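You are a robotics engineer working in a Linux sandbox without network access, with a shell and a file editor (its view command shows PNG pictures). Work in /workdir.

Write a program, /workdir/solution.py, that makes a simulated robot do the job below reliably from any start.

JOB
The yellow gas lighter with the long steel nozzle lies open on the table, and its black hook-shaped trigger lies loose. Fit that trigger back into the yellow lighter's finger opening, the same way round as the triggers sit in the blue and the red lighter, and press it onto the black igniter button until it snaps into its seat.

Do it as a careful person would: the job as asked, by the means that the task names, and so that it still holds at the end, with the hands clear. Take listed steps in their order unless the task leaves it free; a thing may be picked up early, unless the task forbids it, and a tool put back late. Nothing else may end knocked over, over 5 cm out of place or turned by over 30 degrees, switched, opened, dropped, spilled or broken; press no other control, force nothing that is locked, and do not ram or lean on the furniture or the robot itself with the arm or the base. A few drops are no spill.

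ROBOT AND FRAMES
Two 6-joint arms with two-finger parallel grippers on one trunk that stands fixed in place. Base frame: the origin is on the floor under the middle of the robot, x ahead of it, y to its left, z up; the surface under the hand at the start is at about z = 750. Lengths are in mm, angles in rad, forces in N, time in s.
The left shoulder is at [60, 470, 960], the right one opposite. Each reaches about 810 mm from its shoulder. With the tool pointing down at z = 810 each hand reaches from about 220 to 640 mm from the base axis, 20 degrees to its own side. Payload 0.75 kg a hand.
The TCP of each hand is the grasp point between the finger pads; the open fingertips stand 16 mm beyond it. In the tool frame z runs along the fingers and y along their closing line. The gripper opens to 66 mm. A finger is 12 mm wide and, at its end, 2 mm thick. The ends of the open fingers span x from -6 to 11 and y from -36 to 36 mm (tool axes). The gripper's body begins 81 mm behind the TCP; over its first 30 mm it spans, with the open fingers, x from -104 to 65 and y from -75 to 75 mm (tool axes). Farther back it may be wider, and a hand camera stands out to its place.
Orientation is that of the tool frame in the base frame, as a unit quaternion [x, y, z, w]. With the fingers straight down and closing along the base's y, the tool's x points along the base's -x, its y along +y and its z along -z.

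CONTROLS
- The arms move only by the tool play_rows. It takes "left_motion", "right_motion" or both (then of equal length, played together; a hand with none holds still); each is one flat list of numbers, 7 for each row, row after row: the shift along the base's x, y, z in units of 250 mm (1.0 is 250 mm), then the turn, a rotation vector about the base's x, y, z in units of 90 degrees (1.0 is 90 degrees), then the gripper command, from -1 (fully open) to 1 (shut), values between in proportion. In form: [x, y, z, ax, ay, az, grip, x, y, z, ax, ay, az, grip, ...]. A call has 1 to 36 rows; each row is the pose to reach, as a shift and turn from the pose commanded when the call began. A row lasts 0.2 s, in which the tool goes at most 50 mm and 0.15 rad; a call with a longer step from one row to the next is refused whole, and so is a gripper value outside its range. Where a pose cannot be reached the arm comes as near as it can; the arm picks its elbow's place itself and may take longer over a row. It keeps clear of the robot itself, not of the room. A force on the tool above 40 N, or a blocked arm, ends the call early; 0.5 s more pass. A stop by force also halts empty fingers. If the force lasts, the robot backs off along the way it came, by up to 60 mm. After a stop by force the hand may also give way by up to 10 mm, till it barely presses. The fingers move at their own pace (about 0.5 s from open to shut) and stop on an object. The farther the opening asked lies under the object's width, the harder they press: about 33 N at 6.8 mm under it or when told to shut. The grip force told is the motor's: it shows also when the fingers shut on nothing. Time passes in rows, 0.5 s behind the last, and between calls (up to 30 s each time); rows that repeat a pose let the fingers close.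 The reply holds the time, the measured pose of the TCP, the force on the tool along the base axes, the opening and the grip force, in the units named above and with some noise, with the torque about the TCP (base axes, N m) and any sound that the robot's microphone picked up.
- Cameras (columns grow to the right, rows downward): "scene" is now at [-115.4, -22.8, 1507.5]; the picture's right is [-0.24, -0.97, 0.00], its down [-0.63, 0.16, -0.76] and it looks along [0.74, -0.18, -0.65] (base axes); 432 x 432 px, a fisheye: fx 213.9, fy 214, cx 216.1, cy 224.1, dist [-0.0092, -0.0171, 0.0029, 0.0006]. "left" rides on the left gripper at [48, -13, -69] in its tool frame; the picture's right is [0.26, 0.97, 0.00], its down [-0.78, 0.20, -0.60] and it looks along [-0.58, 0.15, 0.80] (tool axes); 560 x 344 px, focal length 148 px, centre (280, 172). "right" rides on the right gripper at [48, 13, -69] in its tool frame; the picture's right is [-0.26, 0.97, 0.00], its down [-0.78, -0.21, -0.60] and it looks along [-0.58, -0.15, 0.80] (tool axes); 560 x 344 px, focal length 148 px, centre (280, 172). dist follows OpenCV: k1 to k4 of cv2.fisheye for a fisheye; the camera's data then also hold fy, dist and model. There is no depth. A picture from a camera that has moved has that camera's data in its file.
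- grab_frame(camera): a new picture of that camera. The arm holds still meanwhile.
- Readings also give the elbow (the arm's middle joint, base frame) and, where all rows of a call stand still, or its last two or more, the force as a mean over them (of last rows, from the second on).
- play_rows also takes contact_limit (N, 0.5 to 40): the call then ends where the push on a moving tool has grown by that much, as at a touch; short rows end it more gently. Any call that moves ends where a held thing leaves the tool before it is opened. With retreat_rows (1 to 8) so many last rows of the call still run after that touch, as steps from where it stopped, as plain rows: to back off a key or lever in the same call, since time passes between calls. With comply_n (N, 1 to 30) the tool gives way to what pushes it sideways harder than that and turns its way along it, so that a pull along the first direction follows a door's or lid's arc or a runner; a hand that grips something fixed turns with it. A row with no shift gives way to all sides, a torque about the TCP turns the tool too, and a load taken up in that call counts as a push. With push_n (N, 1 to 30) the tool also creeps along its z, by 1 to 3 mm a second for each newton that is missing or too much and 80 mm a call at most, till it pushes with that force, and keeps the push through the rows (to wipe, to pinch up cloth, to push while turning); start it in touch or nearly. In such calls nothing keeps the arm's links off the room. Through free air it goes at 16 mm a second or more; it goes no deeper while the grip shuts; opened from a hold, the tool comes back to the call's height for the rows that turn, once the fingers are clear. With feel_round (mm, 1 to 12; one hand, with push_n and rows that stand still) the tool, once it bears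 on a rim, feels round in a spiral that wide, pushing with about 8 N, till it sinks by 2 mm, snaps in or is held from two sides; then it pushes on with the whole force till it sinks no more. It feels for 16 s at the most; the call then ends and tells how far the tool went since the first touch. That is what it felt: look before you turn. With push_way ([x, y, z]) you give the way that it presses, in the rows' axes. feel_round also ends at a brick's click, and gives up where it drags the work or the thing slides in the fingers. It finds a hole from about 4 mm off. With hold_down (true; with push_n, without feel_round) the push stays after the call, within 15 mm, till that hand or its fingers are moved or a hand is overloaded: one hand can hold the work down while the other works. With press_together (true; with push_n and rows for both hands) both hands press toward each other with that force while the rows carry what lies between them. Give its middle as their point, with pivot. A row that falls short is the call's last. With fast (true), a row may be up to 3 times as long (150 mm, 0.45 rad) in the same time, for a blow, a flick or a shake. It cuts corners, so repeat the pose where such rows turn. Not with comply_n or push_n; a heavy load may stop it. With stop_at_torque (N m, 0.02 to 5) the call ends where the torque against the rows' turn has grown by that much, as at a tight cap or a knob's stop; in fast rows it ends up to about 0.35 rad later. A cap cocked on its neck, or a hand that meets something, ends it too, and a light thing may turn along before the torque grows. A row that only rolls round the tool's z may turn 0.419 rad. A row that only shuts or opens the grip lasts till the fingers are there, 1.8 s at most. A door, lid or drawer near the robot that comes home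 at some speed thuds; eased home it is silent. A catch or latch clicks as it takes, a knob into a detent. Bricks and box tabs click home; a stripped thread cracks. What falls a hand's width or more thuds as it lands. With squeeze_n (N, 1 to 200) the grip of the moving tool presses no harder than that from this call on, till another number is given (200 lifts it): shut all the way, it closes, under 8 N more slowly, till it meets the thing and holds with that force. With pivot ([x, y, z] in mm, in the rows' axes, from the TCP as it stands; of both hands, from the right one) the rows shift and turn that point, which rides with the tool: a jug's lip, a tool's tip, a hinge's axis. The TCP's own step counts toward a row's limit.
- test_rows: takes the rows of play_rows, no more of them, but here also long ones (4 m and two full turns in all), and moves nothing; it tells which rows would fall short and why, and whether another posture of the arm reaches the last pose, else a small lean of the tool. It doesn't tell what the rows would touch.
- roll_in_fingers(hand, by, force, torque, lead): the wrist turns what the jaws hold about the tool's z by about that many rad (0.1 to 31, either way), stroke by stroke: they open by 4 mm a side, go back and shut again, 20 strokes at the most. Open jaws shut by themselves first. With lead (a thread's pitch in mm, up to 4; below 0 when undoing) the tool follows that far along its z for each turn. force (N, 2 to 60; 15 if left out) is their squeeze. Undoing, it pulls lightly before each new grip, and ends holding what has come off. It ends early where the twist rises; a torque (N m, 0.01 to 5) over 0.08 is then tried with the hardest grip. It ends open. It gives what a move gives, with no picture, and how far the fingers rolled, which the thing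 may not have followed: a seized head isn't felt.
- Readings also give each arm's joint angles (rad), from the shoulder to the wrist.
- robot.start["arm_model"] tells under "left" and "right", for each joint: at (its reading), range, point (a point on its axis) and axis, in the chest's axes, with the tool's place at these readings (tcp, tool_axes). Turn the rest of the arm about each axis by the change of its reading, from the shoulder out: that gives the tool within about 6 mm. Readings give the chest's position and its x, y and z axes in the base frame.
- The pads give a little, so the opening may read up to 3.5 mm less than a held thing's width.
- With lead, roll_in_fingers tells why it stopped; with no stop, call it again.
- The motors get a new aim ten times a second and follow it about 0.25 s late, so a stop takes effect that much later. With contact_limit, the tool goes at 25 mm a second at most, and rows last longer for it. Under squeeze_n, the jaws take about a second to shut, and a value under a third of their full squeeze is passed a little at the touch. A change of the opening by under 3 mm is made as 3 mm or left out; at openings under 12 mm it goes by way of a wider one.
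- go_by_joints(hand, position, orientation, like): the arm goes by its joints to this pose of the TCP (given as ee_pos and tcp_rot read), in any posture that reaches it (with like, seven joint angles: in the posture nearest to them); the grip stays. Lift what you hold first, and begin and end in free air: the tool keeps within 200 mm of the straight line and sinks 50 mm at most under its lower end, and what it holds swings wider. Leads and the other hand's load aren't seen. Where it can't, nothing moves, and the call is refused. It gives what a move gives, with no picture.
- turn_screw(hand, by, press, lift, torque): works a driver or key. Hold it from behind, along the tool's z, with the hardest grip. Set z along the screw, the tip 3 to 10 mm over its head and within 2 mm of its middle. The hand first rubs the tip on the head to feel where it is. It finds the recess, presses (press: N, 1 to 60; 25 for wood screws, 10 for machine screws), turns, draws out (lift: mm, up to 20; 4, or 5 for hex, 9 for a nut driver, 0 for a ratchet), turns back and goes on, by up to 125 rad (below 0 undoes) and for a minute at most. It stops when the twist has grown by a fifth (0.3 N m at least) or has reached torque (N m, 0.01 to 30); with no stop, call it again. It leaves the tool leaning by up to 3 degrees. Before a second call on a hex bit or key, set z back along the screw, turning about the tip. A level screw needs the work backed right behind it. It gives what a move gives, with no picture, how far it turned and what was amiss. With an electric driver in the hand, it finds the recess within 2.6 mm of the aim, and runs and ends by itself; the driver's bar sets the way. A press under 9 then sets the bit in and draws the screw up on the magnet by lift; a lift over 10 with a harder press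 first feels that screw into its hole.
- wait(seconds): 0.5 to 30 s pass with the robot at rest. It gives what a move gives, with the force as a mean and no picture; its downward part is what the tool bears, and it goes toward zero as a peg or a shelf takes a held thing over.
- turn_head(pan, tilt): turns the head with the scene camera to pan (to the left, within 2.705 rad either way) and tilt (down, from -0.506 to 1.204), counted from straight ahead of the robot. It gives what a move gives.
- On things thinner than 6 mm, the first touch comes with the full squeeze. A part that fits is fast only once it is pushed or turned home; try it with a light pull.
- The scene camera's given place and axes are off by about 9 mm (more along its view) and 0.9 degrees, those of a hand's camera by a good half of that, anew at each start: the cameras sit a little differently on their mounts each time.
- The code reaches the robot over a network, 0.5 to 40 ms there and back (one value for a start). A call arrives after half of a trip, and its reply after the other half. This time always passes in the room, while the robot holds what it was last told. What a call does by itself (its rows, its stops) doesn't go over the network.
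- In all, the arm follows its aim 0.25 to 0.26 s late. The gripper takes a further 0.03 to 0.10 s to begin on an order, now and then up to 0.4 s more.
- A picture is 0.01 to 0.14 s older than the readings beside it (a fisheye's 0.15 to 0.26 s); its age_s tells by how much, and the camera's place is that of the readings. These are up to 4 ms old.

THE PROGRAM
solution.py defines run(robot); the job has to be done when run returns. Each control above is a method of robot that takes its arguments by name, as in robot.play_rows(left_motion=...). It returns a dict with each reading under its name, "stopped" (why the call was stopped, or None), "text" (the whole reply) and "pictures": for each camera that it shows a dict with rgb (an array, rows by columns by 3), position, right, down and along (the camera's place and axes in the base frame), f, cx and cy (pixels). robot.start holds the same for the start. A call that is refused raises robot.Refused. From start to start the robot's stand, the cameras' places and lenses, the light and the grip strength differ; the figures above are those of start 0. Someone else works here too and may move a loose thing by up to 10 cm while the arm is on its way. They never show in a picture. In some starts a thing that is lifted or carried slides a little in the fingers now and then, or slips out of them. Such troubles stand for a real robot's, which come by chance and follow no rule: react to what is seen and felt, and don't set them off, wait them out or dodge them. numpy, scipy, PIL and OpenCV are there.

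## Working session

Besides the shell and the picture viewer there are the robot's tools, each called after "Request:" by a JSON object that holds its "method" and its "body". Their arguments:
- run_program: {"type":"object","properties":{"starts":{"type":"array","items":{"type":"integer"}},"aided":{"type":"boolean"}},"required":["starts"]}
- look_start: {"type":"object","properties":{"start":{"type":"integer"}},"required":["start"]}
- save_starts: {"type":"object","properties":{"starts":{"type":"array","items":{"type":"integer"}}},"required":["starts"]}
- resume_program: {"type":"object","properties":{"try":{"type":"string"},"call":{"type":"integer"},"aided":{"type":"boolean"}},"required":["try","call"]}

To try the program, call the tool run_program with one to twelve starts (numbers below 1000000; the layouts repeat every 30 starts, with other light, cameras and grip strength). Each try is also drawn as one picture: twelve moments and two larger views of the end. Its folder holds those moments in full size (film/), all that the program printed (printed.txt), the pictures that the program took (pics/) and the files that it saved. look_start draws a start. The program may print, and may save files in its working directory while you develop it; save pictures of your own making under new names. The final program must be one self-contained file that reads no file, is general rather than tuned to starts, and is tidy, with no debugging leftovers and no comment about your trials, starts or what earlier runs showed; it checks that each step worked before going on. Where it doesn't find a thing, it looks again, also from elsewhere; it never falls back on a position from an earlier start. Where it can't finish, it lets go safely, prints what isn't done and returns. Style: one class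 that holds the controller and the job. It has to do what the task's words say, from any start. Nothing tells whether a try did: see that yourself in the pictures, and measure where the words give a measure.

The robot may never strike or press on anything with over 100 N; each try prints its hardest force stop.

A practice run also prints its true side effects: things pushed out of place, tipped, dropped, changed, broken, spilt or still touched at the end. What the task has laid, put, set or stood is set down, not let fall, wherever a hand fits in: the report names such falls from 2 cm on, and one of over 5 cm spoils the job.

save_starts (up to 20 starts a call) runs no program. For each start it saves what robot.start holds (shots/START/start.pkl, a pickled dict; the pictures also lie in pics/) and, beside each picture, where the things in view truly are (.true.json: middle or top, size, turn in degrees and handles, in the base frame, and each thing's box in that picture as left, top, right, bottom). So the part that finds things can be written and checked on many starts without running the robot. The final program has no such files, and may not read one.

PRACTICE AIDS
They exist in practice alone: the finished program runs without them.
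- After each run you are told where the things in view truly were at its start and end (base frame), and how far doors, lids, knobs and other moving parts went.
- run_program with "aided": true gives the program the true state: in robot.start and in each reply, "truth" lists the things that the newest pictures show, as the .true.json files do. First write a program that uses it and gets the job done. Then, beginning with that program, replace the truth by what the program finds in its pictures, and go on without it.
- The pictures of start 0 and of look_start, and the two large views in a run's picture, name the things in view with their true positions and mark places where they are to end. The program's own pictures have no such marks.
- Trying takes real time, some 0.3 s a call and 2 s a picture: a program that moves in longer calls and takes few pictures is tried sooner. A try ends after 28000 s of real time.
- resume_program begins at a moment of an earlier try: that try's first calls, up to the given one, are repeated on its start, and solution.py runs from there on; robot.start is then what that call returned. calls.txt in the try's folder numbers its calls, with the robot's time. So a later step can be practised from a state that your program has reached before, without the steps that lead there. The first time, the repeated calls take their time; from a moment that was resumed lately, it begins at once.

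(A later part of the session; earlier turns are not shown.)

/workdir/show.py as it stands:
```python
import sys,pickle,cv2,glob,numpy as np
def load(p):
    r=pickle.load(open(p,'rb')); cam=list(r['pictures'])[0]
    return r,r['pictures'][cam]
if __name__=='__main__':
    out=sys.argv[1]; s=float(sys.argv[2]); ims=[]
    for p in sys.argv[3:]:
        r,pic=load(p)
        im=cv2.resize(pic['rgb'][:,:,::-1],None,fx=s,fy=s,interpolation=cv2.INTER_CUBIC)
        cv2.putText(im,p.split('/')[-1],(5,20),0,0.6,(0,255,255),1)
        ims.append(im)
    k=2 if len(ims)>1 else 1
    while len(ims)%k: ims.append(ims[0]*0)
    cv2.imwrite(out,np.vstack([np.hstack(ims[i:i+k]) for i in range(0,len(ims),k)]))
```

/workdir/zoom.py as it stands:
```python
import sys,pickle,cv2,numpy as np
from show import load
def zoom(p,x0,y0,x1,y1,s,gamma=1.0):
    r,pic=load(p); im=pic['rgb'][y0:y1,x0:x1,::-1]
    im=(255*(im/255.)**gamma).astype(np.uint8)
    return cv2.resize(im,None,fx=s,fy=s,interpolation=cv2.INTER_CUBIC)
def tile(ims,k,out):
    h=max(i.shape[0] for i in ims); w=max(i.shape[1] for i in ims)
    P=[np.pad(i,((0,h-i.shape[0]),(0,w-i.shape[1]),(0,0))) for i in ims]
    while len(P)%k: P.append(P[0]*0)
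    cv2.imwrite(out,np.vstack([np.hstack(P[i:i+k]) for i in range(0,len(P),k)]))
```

View /workdir/v/a.png

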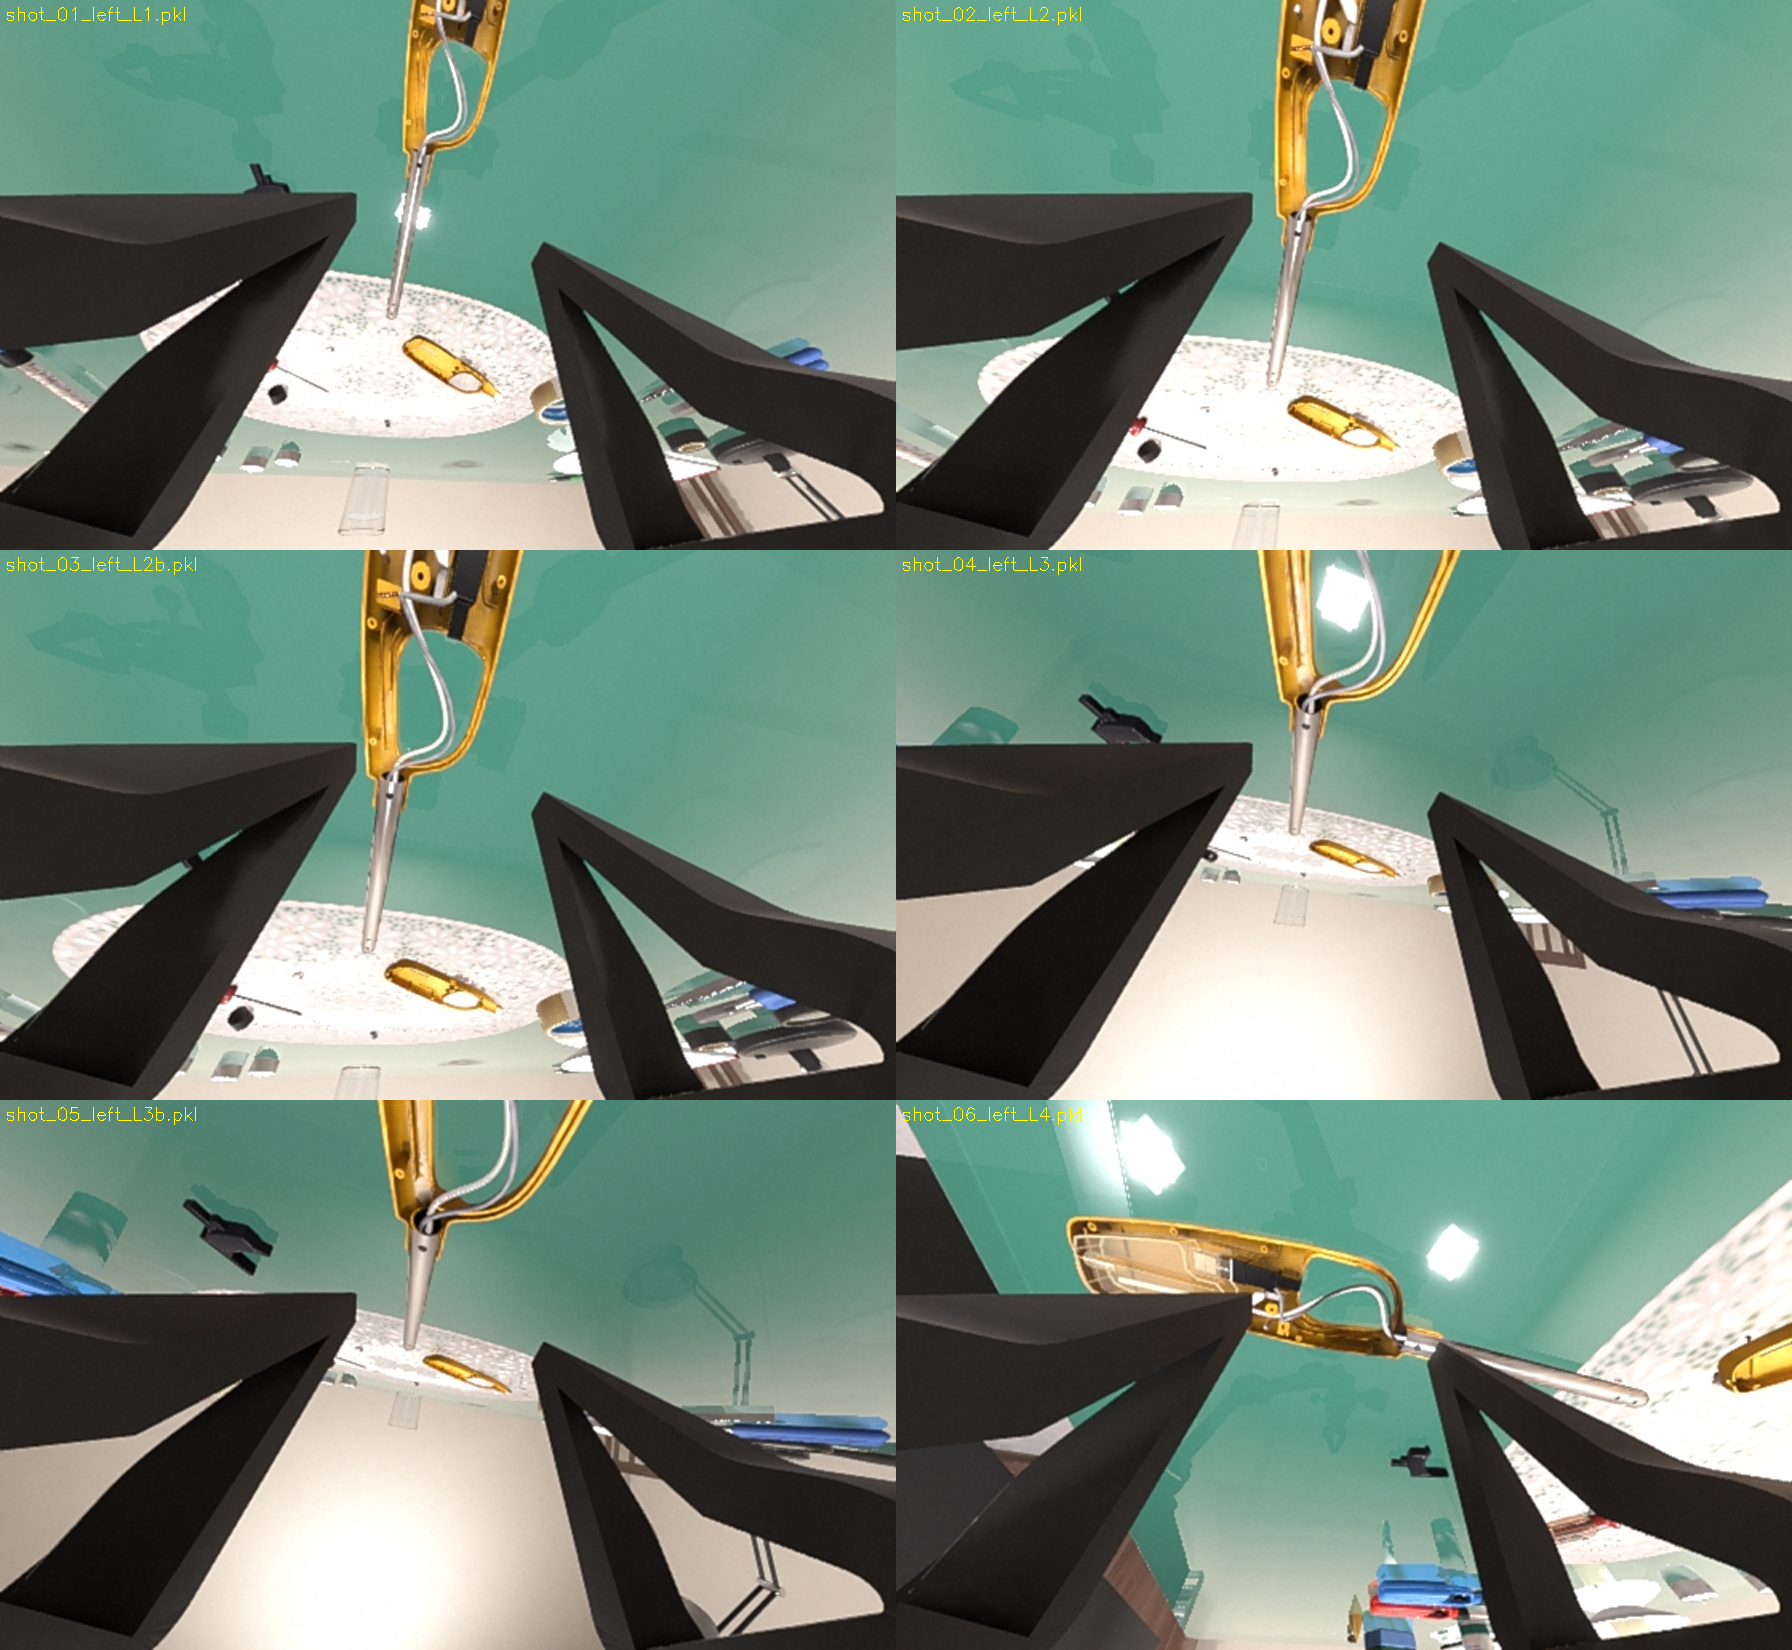

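```bash
cd /workdir && python3 - <<'E'
from zoom import *
import glob
R=sorted(glob.glob('runs/004_start6/shot*'))
for p in R[0],R[8]:
    r,pic=load(p); print({k:v for k,v in pic.items() if k!='rgb'}, r.keys(), r['text'])
tile([zoom(R[8],240,35,340,145,6,.55),zoom(R[9],200,5,340,105,5,.55),zoom(R[11],240,10,340,130,5.5,.6),zoom(R[6],170,0,310,110,6,.7)],2,'v/z1.png')
import pickle
for s in range(30):
    d=pickle.load(open(f'shots/{s}/start.pkl','rb'))['pictures']
    print(s,[(c,d[c]['f'],d[c]['rgb'].shape[:2]) for c in d])
E
```

```text
{'position': array([343. ,  98.6, 917.9]), 'right': array([-0.2561,  0.9667, -0.0026]), 'down': array([0.7723, 0.2062, 0.6009]), 'along': array([ 0.5814,  0.1518, -0.7994]), 'f': 148.2, 'cx': 280.0, 'cy': 172.0, 'age_s': 0.053} dict_keys(['stopped', 'text', 'taken', 'truth', 'pictures']) taken
{'position': array([388.5,  15.5, 802.4]), 'right': array([0.2073, 0.9701, 0.1264]), 'down': array([ 0.3023, -0.1864,  0.9349]), 'along': array([ 0.9304, -0.1557, -0.3319]), 'f': 148.2, 'cx': 280.0, 'cy': 172.0, 'age_s': 0.023} dict_keys(['stopped', 'text', 'taken', 'truth', 'pictures']) taken
0 [('scene', 213.9, (432, 432)), ('right', 148.2, (344, 560)), ('left', 148.2, (344, 560))]
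1 [('scene', 213.9, (432, 432)), ('right', 148.2, (344, 560)), ('left', 148.2, (344, 560))]
2 [('scene', 213.9, (432, 432)), ('right', 148.2, (344, 560)), ('left', 148.2, (344, 560))]
3 [('scene', 213.9, (432, 432)), ('right', 148.2, (344, 560)), ('left', 148.2, (344, 560))]
4 [('scene', 213.9, (432, 432)), ('right', 148.2, (344, 560)), ('left', 148.2, (344, 560))]
5 [('scene', 213.9, (432, 432)), ('right', 148.2, (344, 560)), ('left', 148.2, (344, 560))]
6 [('scene', 213.9, (432, 432)), ('right', 148.2, (344, 560)), ('left', 148.2, (344, 560))]
7 [('scene', 213.9, (432, 432)), ('right', 148.2, (344, 560)), ('left', 148.2, (344, 560))]
8 [('scene', 213.9, (432, 432)), ('right', 148.2, (344, 560)), ('left', 148.2, (344, 560))]
9 [('scene', 213.9, (432, 432)), ('right', 148.2, (344, 560)), ('left', 148.2, (344, 560))]
10 [('scene', 213.9, (432, 432)), ('right', 148.2, (344, 560)), ('left', 148.2, (344, 560))]
11 [('scene', 213.9, (432, 432)), ('right', 148.2, (344, 560)), ('left', 148.2, (344, 560))]
12 [('scene', 213.9, (432, 432)), ('right', 148.2, (344, 560)), ('left', 148.2, (344, 560))]
13 [('scene', 213.9, (432, 432)), ('right', 148.2, (344, 560)), ('left', 148.2, (344, 560))]
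14 [('scene', 213.9, (432, 432)), ('right', 148.2, (344, 560)), ('left', 148.2, (344, 560))]
15 [('scene', 213.9, (432, 432)), ('right', 148.2, (344, 560)), ('left', 148.2, (344, 560))]
16 [('scene', 213.9, (432, 432)), ('right', 148.2, (344, 560)), ('left', 148.2, (344, 560))]
17 [('scene', 213.9, (432, 432)), ('right', 148.2, (344, 560)), ('left', 148.2, (344, 560))]
18 [('scene', 213.9, (432, 432)), ('right', 148.2, (344, 560)), ('left', 148.2, (344, 560))]
19 [('scene', 213.9, (432, 432)), ('right', 148.2, (344, 560)), ('left', 148.2, (344, 560))]
20 [('scene', 213.9, (432, 432)), ('right', 148.2, (344, 560)), ('left', 148.2, (344, 560))]
21 [('scene', 213.9, (432, 432)), ('right', 148.2, (344, 560)), ('left', 148.2, (344, 560))]
22 [('scene', 213.9, (432, 432)), ('right', 148.2, (344, 560)), ('left', 148.2, (344, 560))]
23 [('scene', 213.9, (432, 432)), ('right', 148.2, (344, 560)), ('left', 148.2, (344, 560))]
24 [('scene', 213.9, (432, 432)), ('right', 148.2, (344, 560)), ('left', 148.2, (344, 560))]
25 [('scene', 213.9, (432, 432)), ('right', 148.2, (344, 560)), ('left', 148.2, (344, 560))]
26 [('scene', 213.9, (432, 432)), ('right', 148.2, (344, 560)), ('left', 148.2, (344, 560))]
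27 [('scene', 213.9, (432, 432)), ('right', 148.2, (344, 560)), ('left', 148.2, (344, 560))]
28 [('scene', 213.9, (432, 432)), ('right', 148.2, (344, 560)), ('left', 148.2, (344, 560))]
29 [('scene', 213.9, (432, 432)), ('right', 148.2, (344, 560)), ('left', 148.2, (344, 560))]
```

View /workdir/v/z1.png

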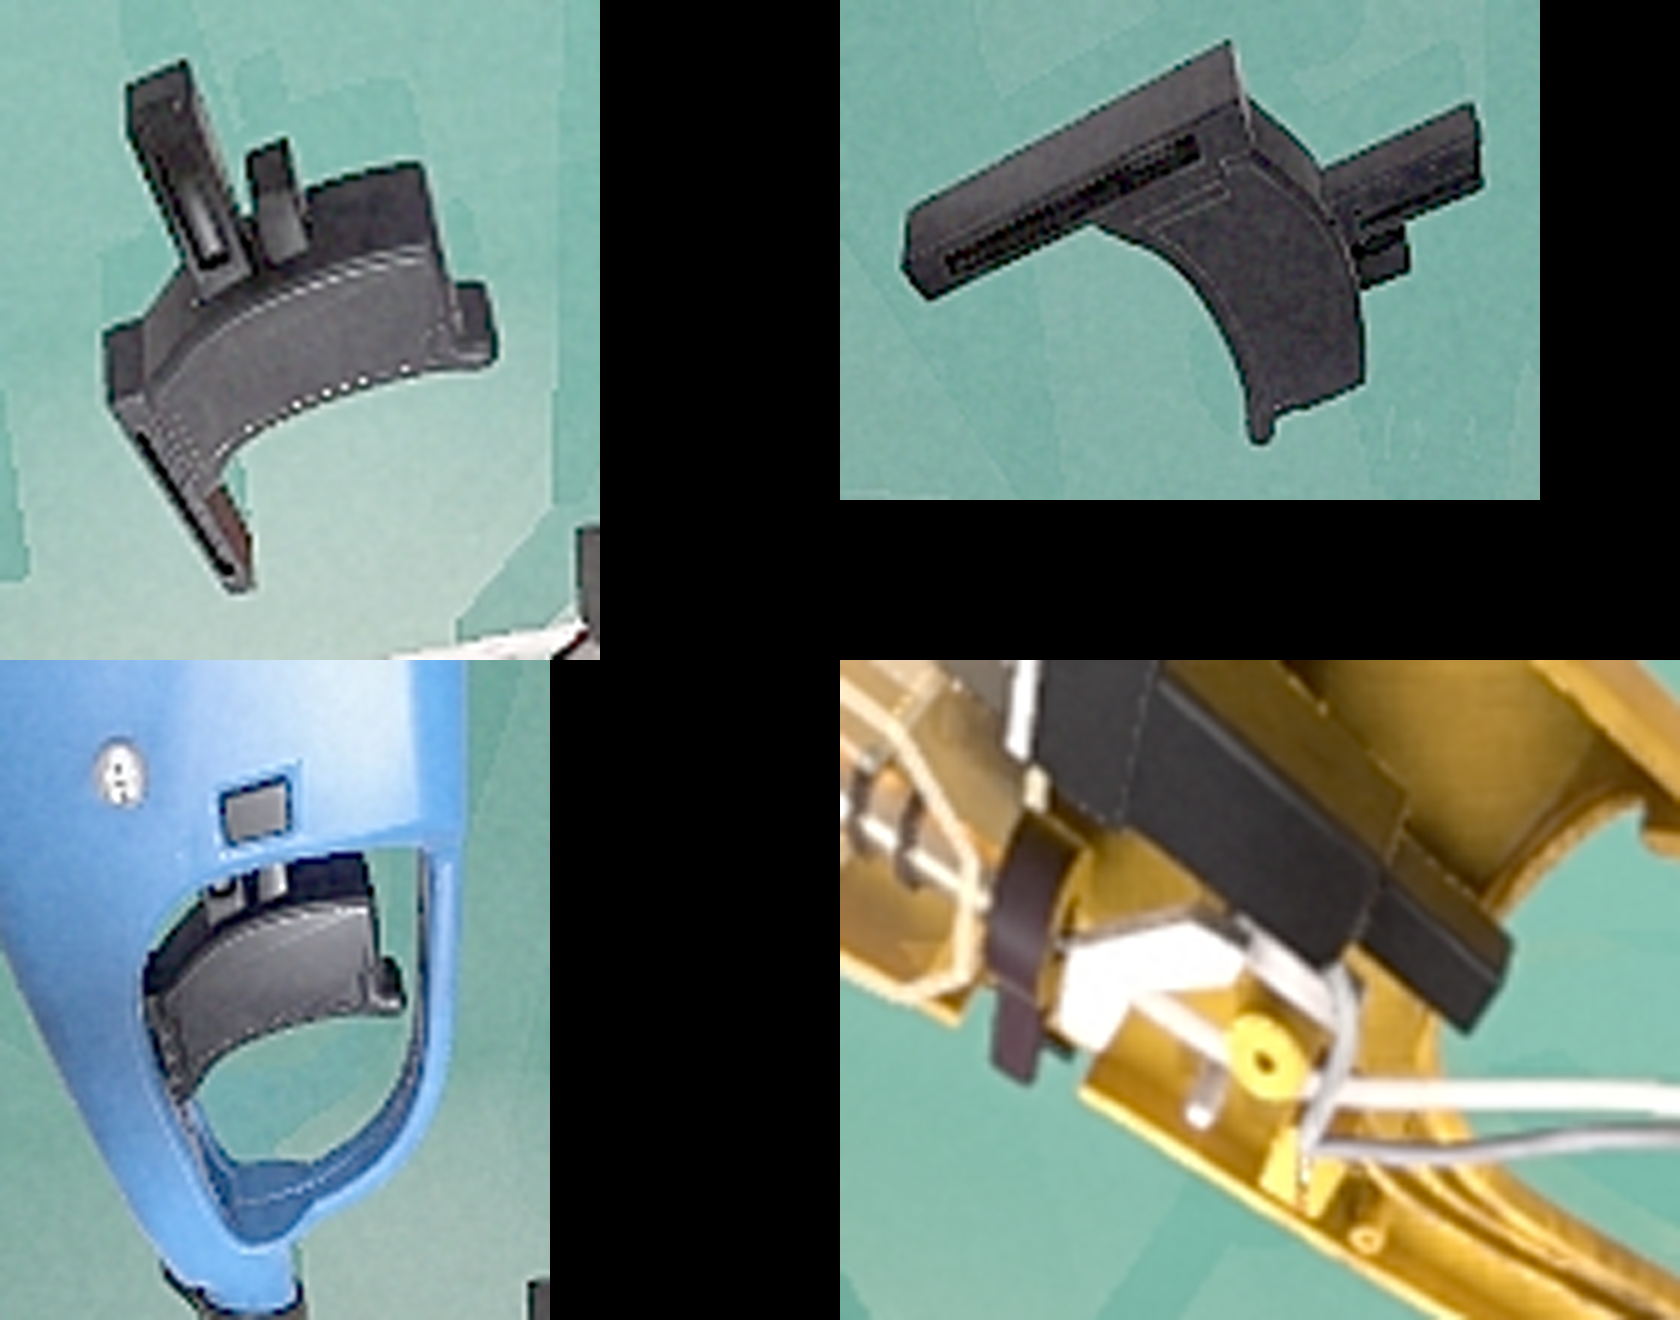

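```bash
cd /workdir && cat > lib.py <<'E'
import numpy as np, cv2, pickle, json
from scipy.spatial.transform import Rotation as Rot
DOWN = np.array([[-1.,0,0],[0,1,0],[0,0,-1]])
def Rz(d): return Rot.from_euler('z',d,degrees=True).as_matrix()
def Ry(d): return Rot.from_euler('y',d,degrees=True).as_matrix()
def Rx(d): return Rot.from_euler('x',d,degrees=True).as_matrix()
def rv(R): return Rot.from_matrix(R).as_rotvec()
def ex(v): return Rot.from_rotvec(v).as_matrix()
J6=[0,1,3,4,5,6]
class Kin:
    def __init__(s,start,h):
        m=start['arm_model'][h]
        s.at=np.array(m['at'])[J6]; s.pt=np.array(m['point'])[J6]+[0,0,960.]; a=np.array(m['axis'])[J6]; s.ax=a/np.linalg.norm(a,axis=1)[:,None]
        s.rng=np.array(m['range'])[J6]
        s.p0=np.array(m['tcp'])+[0,0,960.]; s.R0=Rot.from_matrix(np.array(m['tool_axes']).T).as_matrix()
    def fk(s,q):
        R=np.eye(3); t=np.zeros(3); A=[];P=[]
        for i in range(6):
            A.append(R@s.ax[i]); P.append(R@s.pt[i]+t)
            Ri=ex(s.ax[i]*(q[i]-s.at[i])); t=t+R@(s.pt[i]-Ri@s.pt[i]); R=R@Ri
        p=R@s.p0+t
        A=np.array(A);P=np.array(P)
        J=np.vstack([np.cross(A,p-P).T,A.T])
        return p,R@s.R0,J
    def ik(s,p,R,q):
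        q=np.array(q,float); W=np.array([1,1,1,200,200,200.])
        for i in range(60):
            pp,RR,J=s.fk(q); e=np.r_[p-pp,rv(R@RR.T)]*W
            if np.linalg.norm(e)<1e-3: break
            Jw=J*W[:,None]; d=np.linalg.solve(Jw.T@Jw+4*np.eye(6),Jw.T@e); q+=d*min(1,.3/np.abs(d).max())
            q=np.clip(q,s.rng[:,0],s.rng[:,1])
        return q,np.linalg.norm(e)
class Ctl:
    def __init__(s, robot):
        s.r=robot; s.last=dict(robot.start); s.grip={'left':-1.,'right':-1.}; s.n=0; s.log=[]
        s.kin={h:Kin(robot.start,h) for h in s.grip}
        s.cmd={h:(s.pos(h),s.rot(h)) for h in s.grip}
    def pos(s,h): return np.array(s.last[h+'_ee_pos'],float)
    def rot(s,h): return Rot.from_quat(s.last[h+'_tcp_rot']).as_matrix()
    def q(s,h): return np.array(s.last[h+'_joint angles'],float)[J6]
    def force(s,h): return np.array(s.last[h+'_ft_force'],float)
    def upd(s,r,tag=''):
        s.last={**s.last,**r}
        s.log.append({**{k:v for k,v in r.items() if k!='pictures'},'cmd':dict(s.cmd),'tag':tag})
        return r
    def save(s): pickle.dump(s.log,open('log.pkl','wb'))
    def rel(s,h,dp,dr=np.zeros(3),grip=None,step=40.,hold=0,n=None,tag='',**kw):
        if grip is not None: s.grip[h]=grip
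        dp=np.array(dp,float); dr=np.array(dr,float)
        if n is None: n=int(max(1,np.ceil(np.linalg.norm(dp)/step),np.ceil(np.linalg.norm(dr)/0.13)))
        rows=[]
        for i in list(range(1,n+1))+[n]*hold:
            rows+=list(dp*i/n/250)+list(dr*i/n/(np.pi/2))+[s.grip[h]]
        r=s.r.play_rows(**{h+'_motion':[float(x) for x in rows]},**kw)
        s.cmd[h]=(s.cmd[h][0]+dp,ex(dr)@s.cmd[h][1])
        return s.upd(r,tag)
    def cmdto(s,h,p,R,**kw):
        q,e=s.kin[h].ik(np.array(p,float),R,s.q(h))
        if e>1 or q[2]<.15:
            print('unreachable',h,p,e,q); return None
        return s.rel(h,np.array(p,float)-s.cmd[h][0],rv(R@s.cmd[h][1].T),**kw)
    def goto(s,h,p,R,it=1,**kw):
        for k in range(it):
            dp=np.array(p,float)-s.pos(h); dr=Rot.from_matrix(R@s.rot(h).T).as_rotvec()
            r=s.rel(h,dp,dr,**kw)
            print('goto',h,np.round(p,1),'->',s.pos(h),'rot err',np.round(np.degrees(Rot.from_matrix(R@s.rot(h).T).as_rotvec()),2),'F',s.force(h),r['stopped'])
        return r
    def shot(s,cam,tag=''):
        r=s.r.grab_frame(camera=cam)
        s.last={**s.last,**r}
        s.n+=1
        pickle.dump({k:v for k,v in s.last.items() if k!='arm_model'},open(f'shot_{s.n:03d}_{cam}_{tag}.pkl','wb'))
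        return r
    def truth(s,name):
        return [t for t in s.last['truth'] if t['name']==name]
E
python3 - <<'E'
from lib import *
np.set_printoptions(precision=3,suppress=True,linewidth=150)
d=pickle.load(open('shots/1/start.pkl','rb'))
for h in 'left','right':
    k=Kin(d,h); q=np.array(d[h+'_joint angles'])[J6]
    print(k.fk(q)[:2],d[h+'_ee_pos'])
    print(k.fk(np.zeros(6))[:2])
    print(np.linalg.norm(np.diff(k.pt,axis=0),axis=1), np.linalg.norm(k.p0-k.pt[-2]))
    for p in [(348,8,770),(348,58,770),(348,108,770),(435,-87,770),(435,13,770),(385,13,770)]:
        print(h,p,k.ik(np.array(p,float),DOWN,q))
# sharpness per start
for s in range(30):
    d=pickle.load(open(f'shots/{s}/start.pkl','rb'))['pictures']
    o=[]
    for c in 'left','right':
        g=cv2.cvtColor(d[c]['rgb'],cv2.COLOR_RGB2GRAY).astype(np.float32)
        gx=np.hypot(cv2.Sobel(g,-1,1,0),cv2.Sobel(g,-1,0,1))/8
        nz=np.median(np.abs(cv2.Laplacian(g,-1)))
        o+=[int(np.percentile(gx,99.5)),int(nz),int(g.mean())]
    print(s,o,end=' | ')
E
```

```text
(array([333.874, 118.552, 989.485]), array([[-1.   ,  0.   , -0.007],
       [ 0.   ,  1.   ,  0.01 ],
       [ 0.007,  0.01 , -1.   ]])) [333.7, 118.6, 989.6]
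(array([ 119.449,  470.07 , 1759.691]), array([[ 1.   ,  0.001, -0.001],
       [-0.001,  1.   , -0.   ],
       [ 0.001,  0.   ,  1.   ]]))
[ 48.1   305.828 200.044  99.955 104.807] 199.71492182608694
left (348, 8, 770) (array([1.013, 0.908, 1.103, 0.001, 1.131, 1.012]), np.float64(1.6513849315094408e-06))
left (348, 58, 770) (array([0.961, 0.77 , 1.379, 0.001, 0.992, 0.959]), np.float64(0.0005615869590111484))
left (348, 108, 770) (array([0.899, 0.66 , 1.599, 0.001, 0.882, 0.897]), np.float64(0.0005657047553888967))
left (435, -87, 770) (array([0.978, 1.106, 0.335, 0.001, 1.499, 0.977]), np.float64(147.89308949015702))
left (435, 13, 770) (array([0.884, 1.141, 0.634, 0.001, 1.366, 0.883]), np.float64(1.1361884321747874e-05))
left (385, 13, 770) (array([0.953, 0.974, 0.971, 0.001, 1.197, 0.952]), np.float64(5.2695311250262015e-06))
(array([ 401.31 , -191.863,  959.486]), array([[-1.   , -0.001, -0.01 ],
       [-0.001,  1.   , -0.009],
       [ 0.01 , -0.009, -1.   ]])) [401.4, -192.0, 959.8]
(array([ 119.411, -469.994, 1759.707]), array([[ 1.   , -0.001, -0.001],
       [ 0.001,  1.   , -0.   ],
       [ 0.001,  0.   ,  1.   ]]))
[ 48.    305.819 199.988 100.036 104.711] 199.7182765797863
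right (348, 8, 770) (array([1.029, 0.962, 0.995, 0.001, 1.185, 1.027]), np.float64(1.7981123735667735e-05))
right (348, 58, 770) (array([1.071, 1.222, 0.436, 0.001, 1.466, 1.071]), np.float64(11.823078626094265))
right (348, 108, 770) (array([1.109, 1.091, 0.432, 0.001, 1.458, 1.108]), np.float64(111.66913059198586))
right (435, -87, 770) (array([0.796, 0.877, 1.165, 0.001, 1.1  , 0.795]), np.float64(0.0002073090172131732))
right (435, 13, 770) (array([0.911, 1.222, 0.035, 0.001, 1.8  , 0.91 ]), np.float64(131.67411397527857))
right (385, 13, 770) (array([0.978, 1.081, 0.755, 0.001, 1.306, 0.978]), np.float64(1.6924029027694126e-06))
0 [50, 4, 109, 62, 4, 95] | 1 [39, 5, 94, 59, 5, 95] | 2 [55, 3, 105, 69, 4, 103] | 3 [64, 2, 95, 68, 2, 95] | 4 [58, 3, 86, 45, 5, 89] | 5 [55, 4, 96, 66, 2, 110] | 6 [72, 2, 126, 95, 6, 119] | 7 [68, 5, 114, 45, 3, 105] | 8 [64, 5, 113, 69, 3, 103] | 9 [72, 3, 98, 80, 6, 105] | 10 [60, 5, 136, 83, 4, 112] | 11 [50, 2, 124, 80, 3, 142] | 12 [51, 2, 81, 50, 4, 95] | 13 [61, 5, 100, 72, 4, 95] | 14 [73, 5, 128, 78, 3, 110] | 15 [57, 3, 124, 61, 4, 118] | 16 [52, 3, 93, 65, 2, 103] | 17 [62, 2, 90, 64, 2, 92] | 18 [59, 3, 86, 72, 4, 89] | 19 [64, 6, 101, 57, 2, 92] | 20 [71, 4, 107, 80, 4, 107] | 21 [81, 3, 101, 60, 3, 86] | 22 [64, 3, 124, 65, 2, 117] | 23 [78, 5, 106, 66, 3, 100] | 24 [65, 2, 110, 46, 3, 93] | 25 [67, 3, 106, 63, 4, 108] | 26 [74, 2, 132, 49, 2, 114] | 27 [48, 2, 96, 59, 4, 95] | 28 [60, 6, 93, 64, 2, 93] | 29 [59, 2, 96, 64, 2, 109] | 
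```

```bash
cd /workdir && cat > e2.py <<'E'
def run(robot):
    c=Ctl(robot)
    L=np.array([381.,5,757]); T=np.array([435.,-87,754]); B=np.array([598.,-339,759])
    c.cmdto('right',[380,-300,950],DOWN); c.cmdto('left',[380,200,950],DOWN)
    for h in 'left','right':
        for g in (-1,-.5,0,.3,.6,1):
            c.rel(h,[0,0,0],grip=g,hold=3); c.shot(h,'G')
        c.rel(h,[0,0,0],grip=-1,hold=1)
    def view(h,P,yaw,tilt,zt,back,tag):
        R=Rz(yaw)@Ry(-tilt)@DOWN
        cam=R@np.array([48,13 if h=='right' else -13,-69.])
        f=Rz(yaw)@np.array([1.,0,0])
        p=np.array([P[0],P[1],0])-f*back-cam; p[2]=zt
        if c.cmdto(h,p,R,hold=2) is not None: c.shot(h,tag)
    S=L+[-40,3,0]
    c.cmdto('left',[370,20,860],DOWN)
    for yaw in (0,-30,-60,-90,-120,-150,-60,0,30,60):
        for tilt,zt,back in ((0,803,5),(0,803,35),(15,806,20)):
            view('left',S,yaw,tilt,zt,back,'L')
    view('left',L+[-110,0,0],0,0,810,0,'L'); view('left',L+[-110,0,0],-90,0,810,10,'L')
    view('left',S,-90,0,870,20,'L'); view('left',S,0,0,870,40,'L')
    c.cmdto('left',[350,50,880],DOWN)
    for ax in range(3):
        for st in [1]*10+[-1]*20+[1]*10:
            d=np.zeros(3); d[ax]=st
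            c.rel('left',d,tag=f'fr{ax}')
    c.cmdto('left',[350,300,900],DOWN)
    c.cmdto('right',[420,-120,880],DOWN)
    for yaw in (0,30,60,90,120,150,60,0,-30,-60):
        for tilt,zt,back in ((0,795,5),(0,795,40),(20,800,20)):
            view('right',T,yaw,tilt,zt,back,'T')
    c.cmdto('right',[420,-120,880],DOWN)
    for yaw in (0,45,90,135,60,-30):
        for tilt,zt,back in ((0,803,5),(15,806,20)):
            view('right',S,yaw,tilt,zt,back,'L')
    c.cmdto('right',[420,-120,880],DOWN)
    c.cmdto('right',[560,-320,880],DOWN)
    for yaw in (0,-30,30,60,90):
        for tilt,zt,back in ((0,808,0),(15,812,10)):
            view('right',B,yaw,tilt,zt,back,'B')
    c.cmdto('right',[560,-320,900],DOWN)
    c.save()
E
cat lib.py e2.py > solution.py
```

```text
(no output)
```

Request:
{"method": "run_program", "body": {"starts": [20], "aided": true}}

```text
start 20: the program ran to its end; ended at 282 s after 326 calls; force stops 0; side effects: lighter was pushed out of place; picture: runs/005_start20/film.png
truly, at the start (base frame, mm): yellow lighter igniter button middle [327.0, 11.0, 759.0], slid to -0.0 (shut 0.0, open 4.0); ignition wire middle [355.0, 8.0, 761.0]; yellow lighter gas lever middle [316.0, 1.0, 761.0], slid to -0.0 (shut 0.0, open 4.0); gas hose middle [348.0, 5.0, 756.0]; gas lighter middle [381.0, 5.0, 757.0], turned 0.0 degrees; yellow lighter flame lever middle [307.0, -12.0, 759.0], turned to 0.0 degrees (shut -14.0, open 14.0); lighter trigger middle [435.0, -87.0, 754.0], turned -90.0 degrees; lighter cover middle [575.0, -343.0, 764.0], turned 3.0 degrees; gas lighter middle [631.0, -340.0, 757.0], turned 3.0 degrees; lighter trigger middle [598.0, -339.0, 759.0], turned -90.0 degrees; small screwdriver middle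 [625.0, -107.0, 758.0], turned 51.0 degrees; lighter cover middle [598.0, 85.0, 755.0], turned 58.0 degrees; lighter cover middle [585.0, -416.0, 764.0], turned -4.0 degrees; gas lighter middle [642.0, -420.0, 757.0], turned -4.0 degrees; lighter trigger middle [608.0, -415.0, 759.0], turned -90.0 degrees; lighter collar middle [647.0, -346.0, 759.0], turned 6.0 degrees
truly, at the end (base frame, mm): yellow lighter igniter button middle [340.0, 25.0, 759.0], slid to -0.0 (shut 0.0, open 4.0); lighter cover middle [575.0, -343.0, 764.0], turned 2.0 degrees; lighter trigger middle [598.0, -339.0, 759.0], turned -91.0 degrees; gas lighter middle [632.0, -341.0, 757.0], turned 2.0 degrees; lighter cover middle [585.0, -416.0, 764.0], turned -4.0 degrees; lighter collar middle [647.0, -346.0, 759.0], turned 5.0 degrees; lighter trigger middle [608.0, -415.0, 759.0], turned -90.0 degrees; gas lighter middle [642.0, -420.0, 757.0], turned -4.0 degrees; lighter collar middle [656.0, -428.0, 759.0], turned -1.0 degrees; small screwdriver middle [625.0, -107.0, 758.0], turned 51.0 degrees; tweezers middle [555.0, 376.0, 754.0], turned -8.0 degrees; tweezer arm middle [550.0, 381.0, 754.0], turned to -0.0 degrees (shut 0.0, open 4.0); lighter collar middle [690.0, -116.0, 759.0], turned -174.0 degrees; can cap middle [750.0, -530.0, 911.0], turned 110.0 degrees; butane can middle [750.0, -530.0, 828.0], turned 110.0 degrees; nozzle insulator middle [587.0, -55.0, 754.0], turned -62.0 degrees
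truly, parts that move: yellow lighter igniter button slides from 0 (shut) to 4 (open) mm: -0 at the start, -0 to -0 on the way, -0 at the end; yellow lighter gas lever slides from 0 (shut) to 4 (open) mm: -0 at the start, -0 to -0 on the way, -0 at the end; yellow lighter flame lever turns from -14 (shut) to 14 (open) degrees: 0 at the start, 0 to 0 on the way, 0 at the end; tweezer arm turns from 0 (shut) to 4 (open) degrees: -0 at the start, -0 to -0 on the way, -0 at the end; blue lighter igniter button slides from 0 (shut) to 4 (open) mm: -0 at the start, -0 to -0 on the way, -0 at the end
unreachable right [ 646.06921938 -326.25833025  808.        ] 18.046607028416915 [ 2.40649863e-01  1.22173000e+00  2.90081931e-01 -1.74846065e-04
  1.60296160e+00 -2.83842967e-01]
```

```bash
cd /workdir && python3 - <<'E'
from lib import *
import glob
np.set_printoptions(precision=1,suppress=True,linewidth=170)
prev=None
for p in sorted(glob.glob('runs/005_start20/shot*')):
    r=pickle.load(open(p,'rb')); h=p.split('_')[-2]
    a=[(t['centre'][:2],t['yaw']) for t in r['truth'] if t['name']=='gas lighter' and t['centre'][1]>-200],[(t['centre'][:2],t['yaw']) for t in r['truth'] if t['name']=='lighter trigger' and t['centre'][1]>-200]
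    if a!=prev and a[0]: print(p[-22:],a,r[h+'_ee_pos'],r['pictures'][h]['position'])
    if a[0]: prev=a
log=pickle.load(open('runs/005_start20/log.pkl','rb'))
for ax in range(3):
    print('axis',ax)
    for r in [r for r in log if r['tag']==f'fr{ax}'][::2]:
        print(r['cmd']['left'][0], np.array(r['left_ee_pos']), r['left_ft_force'], r['left_joint angles'])
E
```

```text
20/shot_001_left_G.pkl ([([381.0, 5.0], 0.0)], [([435.0, -87.0], -90.0)]) [379.0, 198.6, 943.2] [ 331.   185.3 1013.4]
0/shot_049_right_T.pkl ([([381.0, 5.0], 0.0)], [([434.0, -87.0], -89.0)]) [478.8, -106.9, 778.3] [411.3 -93.7 829.3]
0/shot_051_right_T.pkl ([([381.0, 5.0], 0.0)], [([429.0, -87.0], -66.0)]) [443.8, -101.0, 774.9] [ 398.2 -113.1  846.6]
0/shot_054_right_T.pkl ([([381.0, 5.0], 0.0)], [([429.0, -88.0], -66.0)]) [443.8, -91.0, 773.6] [ 411.6 -125.3  845.5]
0/shot_067_right_T.pkl ([([381.0, 5.0], 0.0)], [([430.0, -88.0], -66.0)]) [462.8, -55.9, 776.3] [ 419.9 -109.2  828.6]
0/shot_073_right_T.pkl ([([381.0, 5.0], 0.0)], [([432.0, -90.0], -65.0)]) [465.6, -128.6, 780.3] [413.3 -82.5 829.4]
0/shot_081_right_L.pkl ([([381.0, 5.0], 0.0)], []) [354.6, 48.7, 800.9] [342.6   0.2 871.1]
0/shot_085_right_L.pkl ([([381.0, 5.0], 0.0)], [([432.0, -90.0], -65.0)]) [372.3, 37.0, 801.1] [338.3   0.5 871.2]
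0/shot_086_right_L.pkl ([([381.0, 6.0], 1.0)], [([432.0, -90.0], -65.0)]) [369.9, 33.4, 783.0] [328.3 -15.1 840.4]
0/shot_087_right_L.pkl ([([364.0, -24.0], -56.0)], [([403.0, -116.0], -107.0)]) [366.6, -31.3, 783.0] [331.7   5.4 851.6]
axis 0
[351.  50. 880.] [347.9  53.4 865.3] [10.6, -16.9, -2.8] [0.967, 0.649, 0.0, 1.255, -0.002, 1.267, 0.969]
[353.  50. 880.] [348.6  53.8 865.8] [-0.2, -1.2, -5.8] [0.965, 0.648, 0.0, 1.255, -0.002, 1.267, 0.969]
[355.  50. 880.] [350.5  54.2 867.1] [-3.3, 4.3, -5.8] [0.962, 0.648, 0.0, 1.251, -0.002, 1.267, 0.965]
[357.  50. 880.] [352.3  54.2 868.4] [-4.7, 4.5, -6.6] [0.96, 0.648, 0.0, 1.248, -0.002, 1.269, 0.962]
[359.  50. 880.] [353.9  52.8 871.7] [-6.3, 6.0, -4.8] [0.958, 0.646, 0.0, 1.237, -0.002, 1.274, 0.96]
[359.  50. 880.] [355.4  52.8 872.9] [-6.2, 8.8, -4.5] [0.955, 0.646, 0.0, 1.234, -0.002, 1.276, 0.958]
[357.  50. 880.] [355.5  52.8 873. ] [8.1, -12.6, 1.2] [0.955, 0.646, 0.0, 1.234, -0.002, 1.276, 0.958]
[355.  50. 880.] [354.8  52.3 872.8] [9.8, -12.6, 0.3] [0.956, 0.646, 0.0, 1.234, -0.002, 1.276, 0.958]
[353.  50. 880.] [352.7  52.6 871.5] [11.1, -14.6, 0.5] [0.96, 0.646, 0.0, 1.241, -0.002, 1.272, 0.962]
[351.  50. 880.] [350.6  53.7 869. ] [12.7, -16.2, -1.4] [0.963, 0.644, 0.0, 1.25, -0.002, 1.269, 0.965]
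[349.  50. 880.] [348.5  54.  867.3] [10.7, -13.9, -3.2] [0.965, 0.644, 0.0, 1.257, -0.002, 1.265, 0.967]
[347.  50. 880.] [346.6  54.1 866.1] [13.1, -18.4, -3.6] [0.969, 0.642, 0.0, 1.264, -0.002, 1.264, 0.97]
[345.  50. 880.] [343.8  53.9 865.8] [13.3, -19.0, -2.1] [0.974, 0.639, 0.0, 1.272, -0.002, 1.26, 0.976]
[343.  50. 880.] [341.5  54.9 865.7] [14.4, -17.8, -1.5] [0.976, 0.632, 0.0, 1.285, -0.003, 1.255, 0.977]
[341.  50. 880.] [340.3  54.4 866. ] [13.7, -18.1, -3.0] [0.979, 0.63, 0.0, 1.286, -0.003, 1.255, 0.981]
[341.  50. 880.] [338.6  54.  866.4] [4.4, -7.2, -5.4] [0.983, 0.627, 0.0, 1.292, -0.003, 1.251, 0.984]
[343.  50. 880.] [338.7  53.7 867. ] [-1.8, 0.7, -5.8] [0.983, 0.627, 0.0, 1.292, -0.003, 1.251, 0.984]
[345.  50. 880.] [339.7  53.1 868.4] [-3.7, 4.9, -5.7] [0.981, 0.625, 0.0, 1.286, -0.003, 1.251, 0.983]
[347.  50. 880.] [342.4  53.8 869.7] [-5.0, 5.2, -5.2] [0.976, 0.625, 0.0, 1.283, -0.003, 1.253, 0.979]
[349.  50. 880.] [344.7  53.4 871.9] [-6.2, 7.7, -5.1] [0.972, 0.625, 0.0, 1.276, -0.003, 1.257, 0.976]
axis 1
[350.  51. 880.] [346.7  53.2 874. ] [-4.3, 5.2, -3.8] [0.969, 0.625, 0.0, 1.269, -0.003, 1.258, 0.972]
[350.  53. 880.] [347.8  53.6 873.9] [6.4, -11.9, 0.2] [0.967, 0.623, 0.0, 1.269, -0.003, 1.258, 0.97]
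[350.  55. 880.] [347.7  56.2 871.3] [9.5, -15.3, 0.5] [0.965, 0.623, 0.0, 1.279, -0.003, 1.257, 0.967]
[350.  57. 880.] [346.8  58.6 868.7] [11.0, -17.6, -1.6] [0.963, 0.623, 0.0, 1.29, -0.003, 1.251, 0.965]
[350.  59. 880.] [346.5  60.5 867.5] [11.5, -18.8, -1.4] [0.962, 0.621, 0.0, 1.297, -0.003, 1.25, 0.965]
[350.  59. 880.] [346.9  62.5 866.2] [10.1, -14.5, -3.4] [0.958, 0.62, 0.0, 1.306, -0.003, 1.246, 0.962]
[350.  57. 880.] [347.2  61.9 867.3] [-2.3, 3.3, -7.0] [0.958, 0.618, 0.0, 1.302, -0.003, 1.246, 0.962]
[350.  55. 880.] [347.7  60.3 869.3] [-2.9, 6.4, -5.4] [0.96, 0.618, 0.0, 1.295, -0.003, 1.25, 0.962]
[350.  53. 880.] [348.5  58.3 872. ] [-5.0, 8.2, -5.4] [0.962, 0.618, 0.0, 1.288, -0.003, 1.251, 0.963]
[350.  51. 880.] [349.2  55.8 875.4] [-6.6, 10.7, -3.8] [0.963, 0.618, 0.0, 1.276, -0.003, 1.257, 0.965]
[350.  49. 880.] [348.6  52.7 878.6] [-8.5, 13.1, -2.5] [0.967, 0.618, 0.0, 1.264, -0.003, 1.262, 0.969]
[350.  47. 880.] [350.   50.1 882.6] [-10.2, 16.7, -0.6] [0.967, 0.618, 0.0, 1.25, -0.003, 1.269, 0.97]
[350.  45. 880.] [349.2  48.7 883.3] [-10.6, 17.3, -0.9] [0.97, 0.618, 0.0, 1.246, -0.003, 1.271, 0.972]
[350.  43. 880.] [349.6  47.3 883.1] [-10.5, 16.5, -1.1] [0.972, 0.625, 0.0, 1.236, -0.003, 1.274, 0.974]
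[350.  41. 880.] [349.1  44.7 883.4] [-10.7, 18.0, -1.2] [0.976, 0.63, 0.0, 1.223, -0.003, 1.281, 0.977]
[350.  41. 880.] [349.6  43.5 883.2] [-10.1, 17.7, -1.2] [0.976, 0.635, 0.0, 1.216, -0.003, 1.283, 0.977]
[350.  43. 880.] [349.3  43.8 882.5] [3.6, -5.5, 4.3] [0.976, 0.635, 0.0, 1.218, -0.003, 1.283, 0.977]
[350.  45. 880.] [348.4  45.4 880.3] [4.4, -8.2, 3.9] [0.976, 0.635, 0.0, 1.227, -0.003, 1.279, 0.977]
[350.  47. 880.] [347.8  47.2 877.6] [6.3, -11.3, 1.6] [0.974, 0.635, 0.0, 1.236, -0.003, 1.276, 0.977]
[350.  49. 880.] [347.6  49.8 874.6] [8.3, -12.4, 1.3] [0.972, 0.635, 0.0, 1.246, -0.003, 1.272, 0.974]
axis 2
[350.  50. 881.] [347.5  51.5 873.1] [9.0, -13.3, 0.1] [0.97, 0.635, 0.0, 1.253, -0.003, 1.269, 0.972]
[350.  50. 883.] [347.7  51.3 873.2] [7.0, -9.9, -2.9] [0.97, 0.634, 0.0, 1.253, -0.003, 1.269, 0.972]
[350.  50. 885.] [347.1  52.5 873.2] [1.4, -1.5, -4.3] [0.97, 0.634, 0.0, 1.253, -0.003, 1.274, 0.972]
[350.  50. 887.] [346.7  53.1 873.9] [1.5, -3.4, -5.2] [0.969, 0.634, 0.0, 1.253, -0.003, 1.279, 0.972]
[350.  50. 889.] [346.6  53.4 874.4] [3.5, -4.4, -5.7] [0.969, 0.632, 0.0, 1.253, -0.003, 1.281, 0.972]
[350.  50. 889.] [346.5  53.6 875.4] [1.0, -1.2, -6.3] [0.969, 0.632, 0.0, 1.25, -0.003, 1.288, 0.972]
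[350.  50. 887.] [346.6  53.5 875.9] [2.2, -5.5, -3.0] [0.969, 0.632, 0.0, 1.25, -0.003, 1.286, 0.972]
[350.  50. 885.] [347.4  52.8 876.3] [6.0, -9.5, -0.8] [0.969, 0.63, 0.0, 1.25, -0.003, 1.283, 0.972]
[350.  50. 883.] [348.2  52.  876. ] [7.6, -12.3, 1.3] [0.969, 0.63, 0.0, 1.25, -0.003, 1.276, 0.972]
[350.  50. 881.] [348.2  52.  875.3] [5.3, -8.0, 0.8] [0.969, 0.63, 0.0, 1.253, -0.003, 1.272, 0.972]
[350.  50. 879.] [348.4  52.1 873.9] [7.6, -12.0, 0.6] [0.969, 0.63, 0.0, 1.258, -0.003, 1.264, 0.972]
[350.  50. 877.] [348.5  51.9 873.4] [8.2, -11.6, 1.7] [0.969, 0.628, 0.0, 1.262, -0.003, 1.258, 0.972]
[350.  50. 875.] [348.5  52.1 872.4] [5.2, -6.1, 2.1] [0.969, 0.628, 0.0, 1.265, -0.003, 1.253, 0.972]
[350.  50. 873.] [348.7  51.6 871.6] [6.1, -8.7, 2.9] [0.969, 0.628, 0.0, 1.267, -0.003, 1.248, 0.972]
[350.  50. 871.] [348.9  51.4 871.2] [5.4, -8.2, 4.0] [0.969, 0.628, 0.0, 1.269, -0.003, 1.244, 0.972]
[350.  50. 871.] [349.   51.2 870.8] [4.2, -7.5, 2.9] [0.969, 0.628, 0.0, 1.271, -0.003, 1.241, 0.972]
[350.  50. 873.] [348.8  51.6 870.6] [-2.6, 2.2, -1.5] [0.969, 0.628, 0.0, 1.271, -0.003, 1.243, 0.972]
[350.  50. 875.] [348.1  52.3 870.9] [-3.5, 4.9, -2.5] [0.969, 0.628, 0.0, 1.271, -0.003, 1.248, 0.972]
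[350.  50. 877.] [348.   52.8 871.2] [-1.7, 1.9, -2.7] [0.969, 0.628, 0.0, 1.271, -0.003, 1.251, 0.972]
[350.  50. 879.] [347.7  53.2 871.5] [-2.8, 2.4, -3.7] [0.969, 0.628, 0.0, 1.269, -0.003, 1.255, 0.972]
```

```bash
cd /workdir && python3 -c "import matplotlib; print(matplotlib.__version__)"; cat > plot.py <<'E'
import numpy as np, cv2
COL=[(255,0,0),(0,0,255),(0,150,0),(0,150,255),(200,0,200),(150,150,0),(0,0,0)]
def panel(series,title='',w=600,h=220,line=True):
    im=np.full((h,w,3),255,np.uint8)
    series=[(np.arange(len(s)),np.asarray(s,float)) if not isinstance(s,tuple) else (np.asarray(s[0],float),np.asarray(s[1],float)) for s in series]
    X=np.concatenate([s[0] for s in series]);Y=np.concatenate([s[1] for s in series])
    x0,x1,y0,y1=np.nanmin(X),np.nanmax(X)+1e-9,np.nanmin(Y),np.nanmax(Y)+1e-9
    f=lambda x,y:(int(50+(x-x0)/(x1-x0)*(w-60)),int(h-20-(y-y0)/(y1-y0)*(h-40)))
    if y0<0<y1: cv2.line(im,f(x0,0),f(x1,0),(200,200,200))
    for k,(x,y) in enumerate(series):
        P=[f(a,b) for a,b in zip(x,y) if np.isfinite(a+b)]
        for i,p in enumerate(P):
            cv2.circle(im,p,2,COL[k%7],-1)
            if line and i: cv2.line(im,P[i-1],p,COL[k%7],1)
    for t,p in ((title,(60,12)),(f'{y1:.3g}',(0,24)),(f'{y0:.3g}',(0,h-20)),(f'{x0:.3g}',(50,h-4)),(f'{x1:.3g}',(w-50,h-4))): cv2.putText(im,t,p,0,.42,(0,0,0),1)
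    return im
def grid(ims,k,out):
    while len(ims)%k: ims.append(ims[0]*0+255)
    cv2.imwrite(out,np.vstack([np.hstack(ims[i:i+k]) for i in range(0,len(ims),k)]))
E
python3 - <<'E'
from lib import *; from plot import *
d=pickle.load(open('shots/20/start.pkl','rb'))
log=pickle.load(open('runs/005_start20/log.pkl','rb'))
h='left';k=Kin(d,h)
QC=[];Q=[];TAU=[];Q2=[]
for r in log[:165]:
    q=np.array(r[h+'_joint angles'])[J6]
    qc,_=k.ik(*r['cmd'][h],q); qm,_=k.ik(np.array(r[h+'_ee_pos']),Rot.from_quat(r[h+'_tcp_rot']).as_matrix(),q)
    J=k.fk(q)[2]; tau=J[:3].T@np.array(r[h+'_ft_force'])/1000+J[3:].T@np.array(r[h+'_ft_torque'])
    QC.append(qc);Q.append(q);Q2.append(qm);TAU.append(tau)
QC,Q,Q2,TAU=map(np.array,(QC,Q,Q2,TAU))
ims=[]
for j in range(6):
    ims.append(panel([(QC-Q)[:,j]*1000,(Q2-Q)[:,j]*1000],f'j{j} cmd-meas mrad',w=800,h=170))
    ims.append(panel([((QC-Q)[:,j]*1000,TAU[:,j])],f'j{j} tau vs err',w=800,h=170,line=False))
grid(ims,2,'v/p.png')
E
```

```text
Traceback (most recent call last):
  File "<string>", line 1, in <module>
    import matplotlib; print(matplotlib.__version__)
    ^^^^^^^^^^^^^^^^^
ModuleNotFoundError: No module named 'matplotlib'
```

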